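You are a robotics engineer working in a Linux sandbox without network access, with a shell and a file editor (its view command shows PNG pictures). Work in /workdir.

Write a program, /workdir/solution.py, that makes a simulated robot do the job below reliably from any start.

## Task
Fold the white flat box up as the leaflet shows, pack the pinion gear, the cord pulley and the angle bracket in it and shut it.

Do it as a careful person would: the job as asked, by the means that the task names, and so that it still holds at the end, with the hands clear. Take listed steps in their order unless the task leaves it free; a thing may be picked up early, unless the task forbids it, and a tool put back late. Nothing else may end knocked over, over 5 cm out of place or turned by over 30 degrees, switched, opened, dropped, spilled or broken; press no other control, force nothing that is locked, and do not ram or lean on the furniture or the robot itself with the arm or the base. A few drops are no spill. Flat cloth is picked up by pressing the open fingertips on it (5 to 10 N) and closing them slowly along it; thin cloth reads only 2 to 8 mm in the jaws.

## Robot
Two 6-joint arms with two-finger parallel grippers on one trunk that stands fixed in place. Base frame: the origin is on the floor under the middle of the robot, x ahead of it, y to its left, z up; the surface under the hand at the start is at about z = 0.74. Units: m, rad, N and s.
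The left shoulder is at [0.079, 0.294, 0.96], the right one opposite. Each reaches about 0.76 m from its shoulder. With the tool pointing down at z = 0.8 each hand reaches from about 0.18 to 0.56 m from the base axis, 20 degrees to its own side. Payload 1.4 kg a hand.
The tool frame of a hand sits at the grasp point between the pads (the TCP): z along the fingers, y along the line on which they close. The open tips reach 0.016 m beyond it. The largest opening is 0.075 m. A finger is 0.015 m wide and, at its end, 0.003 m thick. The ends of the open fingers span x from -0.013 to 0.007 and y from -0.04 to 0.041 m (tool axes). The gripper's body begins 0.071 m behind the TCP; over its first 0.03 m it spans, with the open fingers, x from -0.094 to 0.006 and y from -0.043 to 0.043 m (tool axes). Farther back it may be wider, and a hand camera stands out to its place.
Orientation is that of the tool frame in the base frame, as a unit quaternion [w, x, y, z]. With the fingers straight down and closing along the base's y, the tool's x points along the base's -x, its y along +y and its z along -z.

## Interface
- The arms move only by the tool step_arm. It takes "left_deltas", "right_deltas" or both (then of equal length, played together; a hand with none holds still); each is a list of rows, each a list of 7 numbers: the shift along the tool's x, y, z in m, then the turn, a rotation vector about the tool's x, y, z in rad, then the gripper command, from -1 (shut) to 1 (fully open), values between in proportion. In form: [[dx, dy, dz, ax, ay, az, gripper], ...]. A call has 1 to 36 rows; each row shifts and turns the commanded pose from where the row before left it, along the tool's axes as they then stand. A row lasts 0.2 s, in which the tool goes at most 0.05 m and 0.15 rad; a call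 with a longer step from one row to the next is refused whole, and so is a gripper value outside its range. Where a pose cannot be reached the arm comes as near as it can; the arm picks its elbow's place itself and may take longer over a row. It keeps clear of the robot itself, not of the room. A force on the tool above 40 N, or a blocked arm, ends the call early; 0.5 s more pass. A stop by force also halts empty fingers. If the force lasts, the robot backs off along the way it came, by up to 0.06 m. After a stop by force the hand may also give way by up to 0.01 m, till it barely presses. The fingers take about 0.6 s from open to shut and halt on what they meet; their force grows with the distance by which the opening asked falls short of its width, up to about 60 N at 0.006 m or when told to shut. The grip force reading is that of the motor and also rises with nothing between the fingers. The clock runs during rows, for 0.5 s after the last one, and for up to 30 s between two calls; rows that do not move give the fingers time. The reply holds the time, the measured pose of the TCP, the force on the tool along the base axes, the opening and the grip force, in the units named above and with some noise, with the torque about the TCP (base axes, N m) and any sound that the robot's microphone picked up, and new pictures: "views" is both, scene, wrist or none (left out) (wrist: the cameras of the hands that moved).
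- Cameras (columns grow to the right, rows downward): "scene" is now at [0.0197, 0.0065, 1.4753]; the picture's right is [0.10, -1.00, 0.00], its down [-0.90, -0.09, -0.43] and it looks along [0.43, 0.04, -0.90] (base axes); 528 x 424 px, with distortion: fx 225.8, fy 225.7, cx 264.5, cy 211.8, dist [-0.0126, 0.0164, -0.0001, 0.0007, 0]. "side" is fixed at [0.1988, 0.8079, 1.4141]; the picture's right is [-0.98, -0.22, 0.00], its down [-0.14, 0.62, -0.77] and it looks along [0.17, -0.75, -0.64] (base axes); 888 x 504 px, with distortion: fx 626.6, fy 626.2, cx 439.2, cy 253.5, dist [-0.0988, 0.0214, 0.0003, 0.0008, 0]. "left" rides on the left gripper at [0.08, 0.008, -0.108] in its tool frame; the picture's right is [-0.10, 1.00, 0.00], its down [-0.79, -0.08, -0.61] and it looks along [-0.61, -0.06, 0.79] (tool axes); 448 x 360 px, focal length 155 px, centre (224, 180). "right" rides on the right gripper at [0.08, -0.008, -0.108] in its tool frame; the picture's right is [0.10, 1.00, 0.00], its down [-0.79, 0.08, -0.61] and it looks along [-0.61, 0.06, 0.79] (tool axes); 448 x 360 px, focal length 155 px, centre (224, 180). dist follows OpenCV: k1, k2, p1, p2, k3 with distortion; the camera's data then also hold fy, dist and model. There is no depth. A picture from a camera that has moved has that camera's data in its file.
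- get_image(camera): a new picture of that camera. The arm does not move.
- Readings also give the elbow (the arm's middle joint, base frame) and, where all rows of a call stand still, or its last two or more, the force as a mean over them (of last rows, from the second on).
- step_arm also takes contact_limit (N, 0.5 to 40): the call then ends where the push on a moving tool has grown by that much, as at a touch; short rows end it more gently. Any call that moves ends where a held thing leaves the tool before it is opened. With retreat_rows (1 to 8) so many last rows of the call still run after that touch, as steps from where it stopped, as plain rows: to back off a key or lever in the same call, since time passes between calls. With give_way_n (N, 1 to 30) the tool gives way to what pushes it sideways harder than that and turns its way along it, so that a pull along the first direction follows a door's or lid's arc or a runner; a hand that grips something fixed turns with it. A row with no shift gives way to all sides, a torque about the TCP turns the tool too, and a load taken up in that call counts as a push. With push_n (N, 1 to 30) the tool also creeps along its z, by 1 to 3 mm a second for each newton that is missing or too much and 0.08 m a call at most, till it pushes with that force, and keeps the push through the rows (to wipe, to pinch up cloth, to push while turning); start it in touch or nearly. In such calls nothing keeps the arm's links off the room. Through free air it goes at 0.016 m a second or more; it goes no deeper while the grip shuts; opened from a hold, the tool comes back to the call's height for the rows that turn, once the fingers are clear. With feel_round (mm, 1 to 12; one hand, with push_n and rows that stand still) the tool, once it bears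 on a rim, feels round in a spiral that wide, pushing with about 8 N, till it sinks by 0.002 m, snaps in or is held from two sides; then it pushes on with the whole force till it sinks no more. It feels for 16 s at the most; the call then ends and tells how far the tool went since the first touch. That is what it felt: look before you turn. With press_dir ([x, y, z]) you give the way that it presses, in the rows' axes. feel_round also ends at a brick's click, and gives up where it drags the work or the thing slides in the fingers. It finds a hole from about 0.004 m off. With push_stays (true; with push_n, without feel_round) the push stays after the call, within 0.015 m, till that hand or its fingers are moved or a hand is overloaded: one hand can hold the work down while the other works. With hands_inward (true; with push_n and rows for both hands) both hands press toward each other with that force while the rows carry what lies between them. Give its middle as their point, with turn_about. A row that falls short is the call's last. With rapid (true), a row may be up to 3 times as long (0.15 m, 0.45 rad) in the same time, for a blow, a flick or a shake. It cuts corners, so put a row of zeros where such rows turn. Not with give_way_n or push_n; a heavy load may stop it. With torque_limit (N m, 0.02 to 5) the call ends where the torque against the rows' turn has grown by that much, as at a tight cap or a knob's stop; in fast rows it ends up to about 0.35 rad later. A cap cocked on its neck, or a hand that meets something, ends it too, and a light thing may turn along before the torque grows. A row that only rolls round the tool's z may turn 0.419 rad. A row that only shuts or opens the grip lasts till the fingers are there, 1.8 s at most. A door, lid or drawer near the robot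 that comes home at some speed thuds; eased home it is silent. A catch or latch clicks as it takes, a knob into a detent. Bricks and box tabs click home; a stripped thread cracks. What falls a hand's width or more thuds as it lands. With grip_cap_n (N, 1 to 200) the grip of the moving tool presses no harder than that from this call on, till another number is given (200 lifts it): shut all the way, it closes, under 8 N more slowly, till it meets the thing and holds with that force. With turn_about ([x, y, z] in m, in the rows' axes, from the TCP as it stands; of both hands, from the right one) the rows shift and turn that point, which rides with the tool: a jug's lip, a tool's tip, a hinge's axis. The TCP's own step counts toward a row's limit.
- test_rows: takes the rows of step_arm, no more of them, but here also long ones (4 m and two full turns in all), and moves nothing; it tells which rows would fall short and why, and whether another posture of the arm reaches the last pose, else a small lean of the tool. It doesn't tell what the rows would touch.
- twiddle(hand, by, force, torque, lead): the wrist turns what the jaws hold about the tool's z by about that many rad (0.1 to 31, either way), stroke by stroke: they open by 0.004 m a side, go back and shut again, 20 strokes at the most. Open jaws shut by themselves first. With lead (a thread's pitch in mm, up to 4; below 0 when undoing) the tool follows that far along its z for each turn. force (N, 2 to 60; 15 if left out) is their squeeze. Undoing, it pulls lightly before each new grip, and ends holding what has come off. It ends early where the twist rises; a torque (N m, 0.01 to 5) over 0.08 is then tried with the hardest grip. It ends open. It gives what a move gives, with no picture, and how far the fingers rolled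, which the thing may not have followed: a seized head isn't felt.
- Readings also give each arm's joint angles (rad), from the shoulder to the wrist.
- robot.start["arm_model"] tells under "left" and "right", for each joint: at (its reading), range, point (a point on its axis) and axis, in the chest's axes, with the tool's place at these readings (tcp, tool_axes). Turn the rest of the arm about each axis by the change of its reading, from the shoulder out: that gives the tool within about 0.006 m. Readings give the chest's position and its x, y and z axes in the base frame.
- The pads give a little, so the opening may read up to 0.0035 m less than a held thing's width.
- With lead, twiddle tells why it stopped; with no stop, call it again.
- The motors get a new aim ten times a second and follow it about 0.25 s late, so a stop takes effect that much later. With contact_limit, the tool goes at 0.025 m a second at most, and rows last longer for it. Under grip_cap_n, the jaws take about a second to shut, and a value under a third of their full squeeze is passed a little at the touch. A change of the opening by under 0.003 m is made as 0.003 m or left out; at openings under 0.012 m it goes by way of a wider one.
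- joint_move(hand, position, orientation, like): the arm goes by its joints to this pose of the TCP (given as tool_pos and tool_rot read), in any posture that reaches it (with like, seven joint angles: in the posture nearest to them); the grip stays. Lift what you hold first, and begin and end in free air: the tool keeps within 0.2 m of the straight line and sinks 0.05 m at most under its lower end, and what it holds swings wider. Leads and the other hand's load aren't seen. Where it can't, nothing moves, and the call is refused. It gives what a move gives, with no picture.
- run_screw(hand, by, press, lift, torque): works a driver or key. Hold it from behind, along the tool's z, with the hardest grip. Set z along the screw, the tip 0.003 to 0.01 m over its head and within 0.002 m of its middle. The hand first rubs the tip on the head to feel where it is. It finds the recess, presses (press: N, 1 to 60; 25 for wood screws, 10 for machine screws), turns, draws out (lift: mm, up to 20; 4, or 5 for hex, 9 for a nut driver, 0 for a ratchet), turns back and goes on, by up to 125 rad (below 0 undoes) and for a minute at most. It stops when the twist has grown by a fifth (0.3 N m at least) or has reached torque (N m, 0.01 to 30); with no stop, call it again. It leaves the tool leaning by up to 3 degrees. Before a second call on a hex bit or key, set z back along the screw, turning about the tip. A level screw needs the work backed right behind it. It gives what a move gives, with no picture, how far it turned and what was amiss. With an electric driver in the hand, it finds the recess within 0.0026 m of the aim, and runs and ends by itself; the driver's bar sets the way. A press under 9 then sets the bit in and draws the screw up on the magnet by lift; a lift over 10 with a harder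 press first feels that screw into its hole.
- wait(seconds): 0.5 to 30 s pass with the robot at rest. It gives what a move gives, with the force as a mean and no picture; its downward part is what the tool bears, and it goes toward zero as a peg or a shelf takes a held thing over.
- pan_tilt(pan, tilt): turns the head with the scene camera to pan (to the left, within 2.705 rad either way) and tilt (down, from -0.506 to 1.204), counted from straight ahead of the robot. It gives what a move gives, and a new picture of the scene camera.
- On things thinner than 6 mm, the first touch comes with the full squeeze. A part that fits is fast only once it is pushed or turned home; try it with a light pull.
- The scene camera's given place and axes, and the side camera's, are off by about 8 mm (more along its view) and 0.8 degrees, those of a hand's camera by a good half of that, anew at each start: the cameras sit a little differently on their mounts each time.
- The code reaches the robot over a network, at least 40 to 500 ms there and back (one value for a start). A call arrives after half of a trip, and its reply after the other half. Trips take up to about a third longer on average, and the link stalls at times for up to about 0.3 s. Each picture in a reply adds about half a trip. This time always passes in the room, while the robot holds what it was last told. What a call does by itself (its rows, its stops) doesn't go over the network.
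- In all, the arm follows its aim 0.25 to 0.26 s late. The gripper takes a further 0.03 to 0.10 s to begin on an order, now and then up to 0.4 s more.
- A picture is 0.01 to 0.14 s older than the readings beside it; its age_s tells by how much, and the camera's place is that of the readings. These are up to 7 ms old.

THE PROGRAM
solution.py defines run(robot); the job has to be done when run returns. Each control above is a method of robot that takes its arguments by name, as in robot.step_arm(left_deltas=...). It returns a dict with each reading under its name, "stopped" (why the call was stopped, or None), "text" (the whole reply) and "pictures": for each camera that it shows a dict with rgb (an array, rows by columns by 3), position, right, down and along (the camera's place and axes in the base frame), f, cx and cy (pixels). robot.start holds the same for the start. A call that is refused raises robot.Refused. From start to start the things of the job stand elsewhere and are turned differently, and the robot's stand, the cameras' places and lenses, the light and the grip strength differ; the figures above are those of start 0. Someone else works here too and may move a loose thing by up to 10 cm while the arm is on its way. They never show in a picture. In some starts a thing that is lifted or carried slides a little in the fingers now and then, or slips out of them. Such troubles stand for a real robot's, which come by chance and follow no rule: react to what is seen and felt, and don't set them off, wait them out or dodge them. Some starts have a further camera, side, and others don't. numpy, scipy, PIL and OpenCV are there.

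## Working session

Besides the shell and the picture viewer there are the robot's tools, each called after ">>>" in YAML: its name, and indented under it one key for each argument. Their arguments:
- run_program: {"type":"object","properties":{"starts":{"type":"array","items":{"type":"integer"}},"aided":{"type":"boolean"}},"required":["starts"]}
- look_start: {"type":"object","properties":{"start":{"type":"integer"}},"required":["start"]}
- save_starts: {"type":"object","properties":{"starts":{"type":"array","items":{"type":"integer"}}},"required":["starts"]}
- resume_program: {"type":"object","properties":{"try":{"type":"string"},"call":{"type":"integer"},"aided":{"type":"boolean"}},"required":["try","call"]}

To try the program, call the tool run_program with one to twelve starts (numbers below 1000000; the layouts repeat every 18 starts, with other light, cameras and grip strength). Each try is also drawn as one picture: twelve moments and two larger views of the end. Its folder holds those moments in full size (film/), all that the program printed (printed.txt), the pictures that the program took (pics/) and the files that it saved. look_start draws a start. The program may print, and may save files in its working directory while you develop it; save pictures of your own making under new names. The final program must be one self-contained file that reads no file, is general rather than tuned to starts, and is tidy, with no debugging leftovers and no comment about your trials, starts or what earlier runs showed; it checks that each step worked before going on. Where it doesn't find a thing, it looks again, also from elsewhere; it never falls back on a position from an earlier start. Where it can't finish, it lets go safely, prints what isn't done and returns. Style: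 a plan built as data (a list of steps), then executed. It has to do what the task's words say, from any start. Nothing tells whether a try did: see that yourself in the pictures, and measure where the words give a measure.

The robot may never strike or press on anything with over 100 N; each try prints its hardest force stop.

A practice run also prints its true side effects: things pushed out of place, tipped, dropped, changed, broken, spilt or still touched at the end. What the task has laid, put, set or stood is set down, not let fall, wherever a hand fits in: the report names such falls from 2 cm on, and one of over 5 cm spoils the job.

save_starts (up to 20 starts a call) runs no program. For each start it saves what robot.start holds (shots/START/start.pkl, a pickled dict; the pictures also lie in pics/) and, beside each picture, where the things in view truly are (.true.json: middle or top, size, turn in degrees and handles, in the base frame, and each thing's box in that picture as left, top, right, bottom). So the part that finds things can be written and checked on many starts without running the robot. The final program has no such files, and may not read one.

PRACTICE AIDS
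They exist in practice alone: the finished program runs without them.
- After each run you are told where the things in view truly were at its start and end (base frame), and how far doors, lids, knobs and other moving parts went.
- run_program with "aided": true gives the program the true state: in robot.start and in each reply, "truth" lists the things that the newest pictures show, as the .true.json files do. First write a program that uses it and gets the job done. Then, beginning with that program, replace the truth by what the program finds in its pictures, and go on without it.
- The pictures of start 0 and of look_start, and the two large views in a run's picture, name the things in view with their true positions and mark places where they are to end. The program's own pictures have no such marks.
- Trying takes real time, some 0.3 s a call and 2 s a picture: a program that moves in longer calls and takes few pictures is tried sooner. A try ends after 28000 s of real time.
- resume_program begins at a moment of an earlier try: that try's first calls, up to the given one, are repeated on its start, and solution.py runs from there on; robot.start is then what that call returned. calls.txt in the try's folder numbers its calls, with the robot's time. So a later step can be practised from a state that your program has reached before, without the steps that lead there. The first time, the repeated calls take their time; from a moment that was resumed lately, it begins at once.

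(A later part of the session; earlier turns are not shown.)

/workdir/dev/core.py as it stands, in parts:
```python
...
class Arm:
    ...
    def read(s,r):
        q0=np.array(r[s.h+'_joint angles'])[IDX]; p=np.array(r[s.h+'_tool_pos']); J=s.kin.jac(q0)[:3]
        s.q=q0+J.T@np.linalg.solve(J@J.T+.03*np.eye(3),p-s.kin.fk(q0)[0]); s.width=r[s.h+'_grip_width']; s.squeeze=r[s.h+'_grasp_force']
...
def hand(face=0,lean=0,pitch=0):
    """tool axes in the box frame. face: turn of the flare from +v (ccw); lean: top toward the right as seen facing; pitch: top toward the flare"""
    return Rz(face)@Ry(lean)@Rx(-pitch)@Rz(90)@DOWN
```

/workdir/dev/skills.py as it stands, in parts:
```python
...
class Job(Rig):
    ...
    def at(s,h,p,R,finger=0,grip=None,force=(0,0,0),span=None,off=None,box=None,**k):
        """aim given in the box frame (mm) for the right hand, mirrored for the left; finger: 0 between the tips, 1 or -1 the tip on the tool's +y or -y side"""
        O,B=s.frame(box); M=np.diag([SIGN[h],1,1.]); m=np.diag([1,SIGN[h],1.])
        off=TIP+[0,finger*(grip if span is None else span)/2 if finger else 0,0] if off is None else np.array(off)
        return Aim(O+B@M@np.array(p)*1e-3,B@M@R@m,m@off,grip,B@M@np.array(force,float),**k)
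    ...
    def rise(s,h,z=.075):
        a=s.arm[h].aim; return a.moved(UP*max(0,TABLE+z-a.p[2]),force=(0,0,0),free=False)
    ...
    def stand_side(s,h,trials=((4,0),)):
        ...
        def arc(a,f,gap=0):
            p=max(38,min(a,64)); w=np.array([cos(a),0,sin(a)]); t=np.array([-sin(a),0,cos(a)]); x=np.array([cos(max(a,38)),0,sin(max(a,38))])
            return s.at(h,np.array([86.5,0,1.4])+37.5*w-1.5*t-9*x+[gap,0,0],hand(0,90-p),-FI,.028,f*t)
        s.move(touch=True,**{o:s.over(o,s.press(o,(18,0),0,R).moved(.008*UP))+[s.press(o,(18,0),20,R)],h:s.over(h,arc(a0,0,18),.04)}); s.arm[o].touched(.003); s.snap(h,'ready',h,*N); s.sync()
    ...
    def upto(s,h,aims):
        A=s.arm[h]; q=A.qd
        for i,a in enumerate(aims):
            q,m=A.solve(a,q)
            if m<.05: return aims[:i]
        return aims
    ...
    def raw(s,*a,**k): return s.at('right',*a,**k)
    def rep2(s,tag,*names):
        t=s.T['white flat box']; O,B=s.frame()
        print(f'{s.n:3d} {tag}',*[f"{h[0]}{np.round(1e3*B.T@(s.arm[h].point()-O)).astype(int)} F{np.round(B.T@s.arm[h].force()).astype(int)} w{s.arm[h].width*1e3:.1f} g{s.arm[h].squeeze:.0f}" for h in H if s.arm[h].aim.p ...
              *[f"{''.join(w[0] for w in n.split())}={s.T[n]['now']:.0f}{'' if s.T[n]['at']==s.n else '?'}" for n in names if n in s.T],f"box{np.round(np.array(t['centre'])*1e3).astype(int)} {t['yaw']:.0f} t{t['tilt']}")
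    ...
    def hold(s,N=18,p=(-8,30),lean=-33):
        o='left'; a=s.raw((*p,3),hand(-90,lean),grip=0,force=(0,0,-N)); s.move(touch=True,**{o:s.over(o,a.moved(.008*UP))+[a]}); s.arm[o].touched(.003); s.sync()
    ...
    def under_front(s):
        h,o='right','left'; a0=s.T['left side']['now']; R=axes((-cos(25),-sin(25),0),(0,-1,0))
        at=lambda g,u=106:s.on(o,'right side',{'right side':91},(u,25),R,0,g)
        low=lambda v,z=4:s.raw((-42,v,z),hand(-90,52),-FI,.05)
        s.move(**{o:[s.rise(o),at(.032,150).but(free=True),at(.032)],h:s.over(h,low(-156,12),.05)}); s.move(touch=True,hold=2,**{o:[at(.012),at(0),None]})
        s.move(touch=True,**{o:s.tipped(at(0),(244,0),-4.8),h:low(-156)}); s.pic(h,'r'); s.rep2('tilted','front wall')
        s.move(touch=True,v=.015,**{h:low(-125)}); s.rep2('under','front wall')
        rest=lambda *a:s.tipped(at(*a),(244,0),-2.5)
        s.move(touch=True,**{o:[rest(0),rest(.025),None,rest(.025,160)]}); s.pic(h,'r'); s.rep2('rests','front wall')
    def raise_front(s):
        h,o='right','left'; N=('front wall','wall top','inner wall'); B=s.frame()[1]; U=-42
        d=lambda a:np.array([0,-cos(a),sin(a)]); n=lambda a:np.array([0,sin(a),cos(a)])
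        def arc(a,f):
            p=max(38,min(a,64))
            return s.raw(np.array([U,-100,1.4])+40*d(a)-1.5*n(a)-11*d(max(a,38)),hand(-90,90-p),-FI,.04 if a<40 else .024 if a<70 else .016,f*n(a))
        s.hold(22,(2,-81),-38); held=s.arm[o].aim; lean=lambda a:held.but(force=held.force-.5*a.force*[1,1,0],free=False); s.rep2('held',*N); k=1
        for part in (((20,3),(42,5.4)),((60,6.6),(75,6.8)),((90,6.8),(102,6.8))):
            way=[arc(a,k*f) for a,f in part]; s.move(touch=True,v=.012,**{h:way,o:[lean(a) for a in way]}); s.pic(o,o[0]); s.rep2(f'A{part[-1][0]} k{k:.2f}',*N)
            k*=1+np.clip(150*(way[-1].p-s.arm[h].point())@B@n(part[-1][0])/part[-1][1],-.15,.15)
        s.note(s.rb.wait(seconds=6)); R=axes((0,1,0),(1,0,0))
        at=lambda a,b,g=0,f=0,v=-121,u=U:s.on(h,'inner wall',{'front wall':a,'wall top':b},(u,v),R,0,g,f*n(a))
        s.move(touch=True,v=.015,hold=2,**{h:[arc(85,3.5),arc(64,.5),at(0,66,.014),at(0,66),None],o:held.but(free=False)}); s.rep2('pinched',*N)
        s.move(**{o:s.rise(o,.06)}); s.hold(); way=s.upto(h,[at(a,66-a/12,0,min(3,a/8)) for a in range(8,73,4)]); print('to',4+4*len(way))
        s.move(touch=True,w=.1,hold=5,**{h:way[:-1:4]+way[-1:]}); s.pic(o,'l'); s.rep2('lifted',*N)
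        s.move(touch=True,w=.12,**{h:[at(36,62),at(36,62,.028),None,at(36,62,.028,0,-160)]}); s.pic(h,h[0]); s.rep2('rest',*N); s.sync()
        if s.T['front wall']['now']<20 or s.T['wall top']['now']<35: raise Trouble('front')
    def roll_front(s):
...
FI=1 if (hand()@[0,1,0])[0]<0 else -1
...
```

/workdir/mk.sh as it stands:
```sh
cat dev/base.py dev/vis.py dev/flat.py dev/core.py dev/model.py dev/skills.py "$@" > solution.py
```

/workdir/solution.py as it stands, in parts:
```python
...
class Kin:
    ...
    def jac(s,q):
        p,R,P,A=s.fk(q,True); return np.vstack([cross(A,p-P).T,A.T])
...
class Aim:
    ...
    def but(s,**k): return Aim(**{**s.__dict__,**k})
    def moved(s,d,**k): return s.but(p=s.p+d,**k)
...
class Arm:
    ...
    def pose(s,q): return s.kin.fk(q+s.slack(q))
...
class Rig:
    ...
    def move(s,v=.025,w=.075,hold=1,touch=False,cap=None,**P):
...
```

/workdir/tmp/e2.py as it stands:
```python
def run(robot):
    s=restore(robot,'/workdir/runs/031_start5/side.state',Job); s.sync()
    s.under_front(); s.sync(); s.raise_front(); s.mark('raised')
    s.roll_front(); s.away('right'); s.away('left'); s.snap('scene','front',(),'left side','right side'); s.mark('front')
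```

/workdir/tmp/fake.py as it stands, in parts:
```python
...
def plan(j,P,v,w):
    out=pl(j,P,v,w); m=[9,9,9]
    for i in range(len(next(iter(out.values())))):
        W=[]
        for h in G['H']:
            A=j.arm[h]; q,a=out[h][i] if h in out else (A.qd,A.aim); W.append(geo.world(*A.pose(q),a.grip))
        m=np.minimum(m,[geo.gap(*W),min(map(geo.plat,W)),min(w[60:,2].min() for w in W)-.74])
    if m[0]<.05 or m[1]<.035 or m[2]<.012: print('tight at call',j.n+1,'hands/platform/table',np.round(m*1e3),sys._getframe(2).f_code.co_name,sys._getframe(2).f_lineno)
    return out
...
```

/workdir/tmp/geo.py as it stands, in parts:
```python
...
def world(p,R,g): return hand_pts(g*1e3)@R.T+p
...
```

```bash
cd /workdir && cat tmp/geo.py && python3 - <<'E'
s=open('dev/skills.py').read()
s=s.replace("-FI,.04 if a<40 else .024 if a<70 else .016,f*n(a))","-FI,.018 if a<40 else .012,f*n(a))")
s=s.replace("low=lambda v,z=4:s.raw((-42,v,z),hand(-90,52),-FI,.05)","low=lambda v,z=4,g=.042:s.raw((-48,v,z),hand(-90,52),-FI,g)").replace("U=-42","U=-48")
s=s.replace("(244,0),-4.8)","(244,0),-3.6)").replace("(244,0),-2.5)","(244,0),-1.8)")
s=s.replace("[rest(0),rest(.025),None,rest(.025,160)]})","[rest(0),rest(.025),None,rest(.025,160)],h:[None,None,None,low(-125,4,.022)]})")
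s=s.replace("s.hold(22,(2,-81),-38)","s.hold(23,(3,-78),-42)")
s=s.replace("s.hold(); way=s.upto(h,[at(a,66-a/12,0,min(3,a/8)) for a in range(8,73,4)])","s.hold(20,(-8,32),-35); way=s.upto(h,[at(a,66-a/8,0,min(3,a/8)) for a in range(8,53,4)])")
s=s.replace("[at(36,62),at(36,62,.028),None,at(36,62,.028,0,-160)]","[at(27,62),at(27,62,.028),None,at(27,62,.028,0,-160)]").replace("['now']<20 or","['now']<15 or")
open('dev/skills.py','w').write(s)
E
sh mk.sh tmp/e2.py && python3 tmp/fake.py 5 | tail -30
```

```text
# hand shape as points, for clearance checks in the dry run
import numpy as np
from scipy.spatial import cKDTree
def _box(lo,hi,n=5): return np.stack(np.meshgrid(*[np.linspace(a,b,max(2,int((b-a)/12)+1)) for a,b in zip(lo,hi)]),-1).reshape(-1,3)
def hand_pts(g):
    P=[]
    for z in np.arange(16.5,-72,-6):
        x0=np.interp(-z,[-16.5,6,26,45,71],[-4,-24,-45,-90,-94]); t=np.interp(-z,[-16.5,8,45,71],[2.5,7,24,24])
        for x in np.linspace(x0,5,max(2,int((5-x0)/10))):
            for y in (0,t): P+=[(x,min(g/2+y,max(43,g/2+3)),z),(x,-min(g/2+y,max(43,g/2+3)),z)]
    return np.vstack([P,_box((-94,-46,-101),(6,46,-71)),_box((-76,-32,-215),(-12,32,-101)),_box((72,-19,-128),(98,19,-102)),_box((0,-8,-135),(72,8,-120))])*1e-3
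def world(p,R,g): return hand_pts(g*1e3)@R.T+p
def gap(A,B): return cKDTree(A).query(B)[0].min()
def plat(A): return np.hypot(np.maximum(A[:,0]-.16,0),np.maximum(A[:,2]-.89,0)).min()
tight at call 112 hands/platform/table [49. 63. 16.] hold 423
tight at call 115 hands/platform/table [48. 63. 21.] raise_front 444
tight at call 117 hands/platform/table [36. 64. 21.] raise_front 444
tight at call 120 hands/platform/table [40. 64. 21.] raise_front 448
tight at call 121 hands/platform/table [32. 64. 30.] raise_front 449
tight at call 122 hands/platform/table [32. 64. 25.] hold 423
to 52
fake ok 65 s
```

```bash
cd /workdir && python3 - <<'E'
s=open('dev/skills.py').read()
s=s.replace("p=max(38,min(a,64))\n            return s.raw(np.array([U,-100","p=max(38,min(a,55))\n            return s.raw(np.array([U,-100")
s=s.replace("lean=lambda a:held.but(force=held.force-.5*a.force*[1,1,0],free=False); s.rep2('held'","lean=lambda a:held.but(force=held.force-.15*a.force*[1,1,0],free=False); s.rep2('held'")
s=s.replace("s.move(**{o:s.rise(o,.06)}); s.hold(20,(-8,32),-35)","s.move(**{o:[held.but(force=(0,0,0),free=False),held.moved(B@[0,.04,.05],force=(0,0,0),free=False)]}); s.hold(20,(-8,32),-35)")
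open('dev/skills.py','w').write(s)
f=open('tmp/fake.py').read()
f=f.replace("m=[9,9,9]","m=[9,9,9,9]").replace("        W=[]\n","        W=[]; C=[]\n").replace("W.append(geo.world(*A.pose(q),a.grip))","W.append(geo.world(*A.pose(q),a.grip)); C.append(geo.world(*A.pose(q+A.kin.jac(q).T@np.r_[a.force,G['cross'](a.R@a.off,a.force)]/G['KP']),a.grip))")
f=f.replace("-.74])","-.74,min(geo.gap(*C),geo.gap(C[0],W[1]),geo.gap(W[0],C[1]))])").replace("if m[0]<.05 or","if m[0]<.045 or m[3]<.035 or").replace("hands/platform/table","hands/platform/table/commanded")
open('tmp/fake.py','w').write(f)
E
sh mk.sh tmp/e2.py && python3 tmp/fake.py 5 | tail -30; cp solution.py tmp/keep.py; for r in 030 032; do cp runs/${r}_start5/solution.py solution.py; echo $r; python3 tmp/fake.py 5 | grep -v "^to"| grep -v " ear " | tail; done; cp tmp/keep.py solution.py
```

```text
tight at call 117 hands/platform/table/commanded [41. 64. 21. 32.] raise_front 444
to 52
fake ok 65 s
030
fake ok 273 s
032
fake ok 32 s
```

>>> resume_program:
  try: "031_start5"
  call: 104
  aided: true

```text
start 5: the program ran to its end; ended at 312 s after 45 calls; force stops 0; side effects: none; picture: runs/033_start5/film.png
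truly, at the start (base frame, m): white flat box middle [0.326, -0.022, 0.741], turned -68.0 degrees; pinion gear middle [0.318, 0.199, 0.751], turned 121.0 degrees; white flat box inside top [0.327, -0.022, 0.743], turned -68.0 degrees; cord pulley middle [0.202, -0.224, 0.75], turned 76.0 degrees; angle bracket middle [0.3, -0.235, 0.751], turned 76.0 degrees; white flat box left side middle [0.286, 0.075, 0.741], turned to 0.0 degrees (shut 90.0, open 0.0); white flat box left back ear middle [0.361, 0.105, 0.741], turned to 0.0 degrees (shut 90.0, open 0.0); white flat box right front ear middle [0.289, -0.15, 0.741], turned to 0.0 degrees (shut 90.0, open 0.0); white flat box back wall middle [0.401, 0.008, 0.741], turned to -0.0 degrees (shut 90.0, open 0.0); white flat box left front ear middle [0.21, 0.044, 0.741], turned to 0.0 degrees (shut 90.0, open 0.0); white flat box left lid wing middle [0.438, 0.126, 0.741], turned to 0.0 degrees (shut 90.0, open 0.0); white flat box right side middle [0.365, -0.12, 0.741], turned to 0.0 degrees (shut 90.0, open 0.0); white flat box lid middle [0.472, 0.037, 0.741], turned to -0.0 degrees (shut 90.0, open 0.0); white flat box front wall middle [0.25, -0.053, 0.741], turned to -0.0 degrees (shut 90.0, open 0.0); white flat box wall top middle [0.23, -0.061, 0.741], turned to -0.0 degrees (shut 90.0, open 0.0); white flat box right back ear middle [0.44, -0.089, 0.741], turned to 0.0 degrees (shut 90.0, open 0.0)
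truly, at the end (base frame, m): white flat box middle [0.371, 0.02, 0.742], turned -2.0 degrees; pinion gear middle [0.332, 0.37, 0.751], turned 121.0 degrees; white flat box inside top [0.371, 0.022, 0.743], turned -2.0 degrees; cord pulley middle [0.202, -0.224, 0.75], turned 76.0 degrees; angle bracket middle [0.3, -0.235, 0.751], turned 76.0 degrees; white flat box lid flap middle [0.38, 0.249, 0.742], turned to 0.1 degrees (shut 90.0, open 0.0); white flat box left lid wing middle [0.282, 0.184, 0.742], turned to 0.2 degrees (shut 90.0, open 0.0); white flat box lid middle [0.377, 0.177, 0.742], turned to -0.0 degrees (shut 90.0, open 0.0); white flat box inner wall middle [0.367, -0.071, 0.792], turned to -0.7 degrees (shut 90.0, open 0.0); white flat box left back ear middle [0.304, 0.088, 0.763], turned to 75.3 degrees (shut 90.0, open 0.0); white flat box wall top middle [0.367, -0.07, 0.77], turned to 44.3 degrees (shut 90.0, open 0.0); white flat box back wall middle [0.374, 0.101, 0.742], turned to 0.0 degrees (shut 90.0, open 0.0); white flat box right lid wing middle [0.473, 0.176, 0.742], turned to 0.1 degrees (shut 90.0, open 0.0); white flat box left front ear middle [0.3, -0.041, 0.763], turned to 77.5 degrees (shut 90.0, open 0.0); white flat box front wall middle [0.368, -0.056, 0.754], turned to 43.0 degrees (shut 90.0, open 0.0); white flat box right back ear middle [0.443, 0.082, 0.763], turned to 74.0 degrees (shut 90.0, open 0.0)
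truly, parts that move: white flat box left side turns from 90 (shut) to 0 (open) degrees: 0 at the start, 0 to 90.9 on the way, 79.8 at the end; white flat box left back ear turns from 90 (shut) to 0 (open) degrees: 0 at the start, 0 to 75.4 on the way, 75.3 at the end; white flat box right front ear turns from 90 (shut) to 0 (open) degrees: 0 at the start, 0 to 85.6 on the way, 77.5 at the end; white flat box back wall turns from 90 (shut) to 0 (open) degrees: -0 at the start, -0 to 1.2 on the way, 0 at the end; white flat box left front ear turns from 90 (shut) to 0 (open) degrees: 0 at the start, 0 to 85.8 on the way, 77.5 at the end; white flat box left lid wing turns from 90 (shut) to 0 (open) degrees: 0 at the start, 0 to 0.2 on the way, 0.2 at the end; white flat box right side turns from 90 (shut) to 0 (open) degrees: 0 at the start, 0 to 90.9 on the way, 79.1 at the end; white flat box lid turns from 90 (shut) to 0 (open) degrees: -0 at the start, -0 to 0.4 on the way, -0 at the end
w22.3 g0 fw=-0 wt=6 iw=5 box[370 -14 742] -2 t0
114 A42 k1.00 l[ -1 -78   4] F[  0  -1 -23] w0.0 g41 r[ -43 -121   25] F[-1  6  0] w12.2 g2 fw=-0 wt=42 iw=14 box[370 -14 742] -2 t0
116 A75 k0.86 l[ -2 -78   3] F[  0  -1 -23] w0.0 g42 r[ -43 -103   33] F[ 0  5 -1] w12.2 g2 fw=-0 wt=78 iw=11 box[370 -14 742] -2 t0
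118 A102 k0.73 l[ -2 -78   3] F[  0  -1 -23] w0.0 g42 r[-44 -92  33] F[ 0  6 -4] w12.2 g1 fw=-0 wt=96 iw=10 box[370 -14 742] -2 t0
120 pinched l[ -2 -77   3] F[  0   0 -24] w0.0 g41 r[ -46 -109   21] F[ 0  1 -2] w2.2 g54 fw=-0 wt=63 iw=3 box[370 -14 742] -2 t0
   dz -2.8
to 52
124 lifted l[-12  35   3] F[  1   0 -21] w0.0 g41 r[-48 -80  48] F[0 4 6] w2.2 g54 fw=42 wt=67 iw=2 box[370 -14 741] -2 t0
126 rest l[-12  34   3] F[  1   0 -21] w0.0 g41 r[-47 -97  79] F[0 0 2] w28.1 g0 fw=19 wt=56 iw=1 box[370 -14 741] -2 t0
MARK raised call 126 clock 284.0
129 up l[-13  33   3] F[  1  -2 -18] w0.0 g41 r[ -5 -70  29] F[ 0 10 -3] w46.4 g17 fw=74 wt=51 iw=1 lfe=86 ls=81 box[370 -14 741] -2 t0
   !! 130 ['stopped in row 3 (right hand): the held thing left the tool; the commanded pose is now the measured one']
130 roll55 l[-15  32   5] F[0 0 0] w0.0 g41 r[ -5 -47  55] F[0 0 0] w36.4 g0 fw=47 wt=46 iw=-0 lfe=79 ls=81 box[371  14 742] -2 t0
132 roll42 l[-14  34   2] F[  1  -1 -20] w0.0 g41 r[ -5 -33  32] F[ 0  0 -1] w33.5 g0 fw=43 wt=48 iw=-0 lfe=78 ls=81 box[371  14 741] -2 t0
134 roll33 l[-12  35   3] F[  1  -1 -21] w0.0 g41 r[ -9 -43  14] F[0 0 0] w33.5 g0 fw=43 wt=48 iw=-0 lfe=78 ls=81 box[371  14 741] -2 t0
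136 roll25 l[-12  35   3] F[  1   0 -21] w0.0 g41 r[ -9 -46   9] F[ 0  0 -5] w27.7 g0 fw=28 wt=53 iw=-0 lfe=78 ls=81 box[371  14 741] -2 t0
138 roll20 l[-12  35   3] F[  1   0 -21] w0.0 g41 r[ -7 -48   9] F[  0   0 -10] w21.6 g4 fw=26 wt=62 iw=2 lfe=78 ls=81 box[371  14 741] -2 t0
140 pinch l[-12  35   3] F[  1   0 -21] w0.0 g41 r[ -7 -59  12] F[  0   0 -10] w15.8 g12 fw=30 wt=68 iw=2 lfe=78 ls=81 box[371  14 741] -2 t0
142 shut l[-12  35   3] F[  1   0 -21] w0.0 g41 r[ -7 -54  23] F[  1   0 -14] w6.8 g54 fw=53 wt=50 iw=-5 lfe=79 ls=80 box[371  14 741] -2 t0
144 down l[-12  35   3] F[  1   0 -21] w0.0 g41 r[ -7 -53  23] F[  1   0 -27] w6.8 g54 fw=52 wt=50 iw=-5 lfe=79 ls=80 box[371  14 741] -2 t0
MARK shut call 144 clock 302.7
146 free l[-12  35   3] F[  1   0 -21] w0.0 g41 r[ -4 -54  70] F[ 0 -1  2] w24.8 g0 fw=43 wt=44 iw=-1 lfe=78 ls=80 box[372  14 741] -2 t0
149 front left side=80? right side=79? box[371  20 742] -2 t0
MARK front call 149 clock 312.3
```

```bash
cd /workdir && head -6 runs/033_start5/printed.txt | cut -c1-170; python3 dev/sheet.py 033_start5 r,l 4 420 150 104 130
```

```text
108 tilted l[-88  29  31] F[0 0 4] w2.2 g54 r[ -53 -157    3] F[1 0 0] w41.0 g0 fw=1 box[370 -31 753] -1 t3
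109 under l[-88  29  31] F[0 0 3] w2.2 g54 r[ -48 -127    4] F[ 0  2 -2] w41.0 g0 fw=1 box[370 -30 753] -1 t3
111 rests l[-85  28  80] F[0 1 2] w24.8 g0 r[ -49 -126    2] F[0 0 1] w22.0 g0 fw=1 box[371 -17 744] -2 t2
   dz 1.3
112 held l[ -1 -77   3] F[  1   0 -23] w0.0 g41 r[ -42 -143    2] F[0 0 0] w22.3 g0 fw=-0 wt=6 iw=5 box[370 -14 742] -2 t0
114 A42 k1.00 l[ -1 -78   4] F[  0  -1 -23] w0.0 g41 r[ -43 -121   25] F[-1  6  0] w12.2 g2 fw=-0 wt=42 iw=14 box[370 -14 742] -2 t0
```

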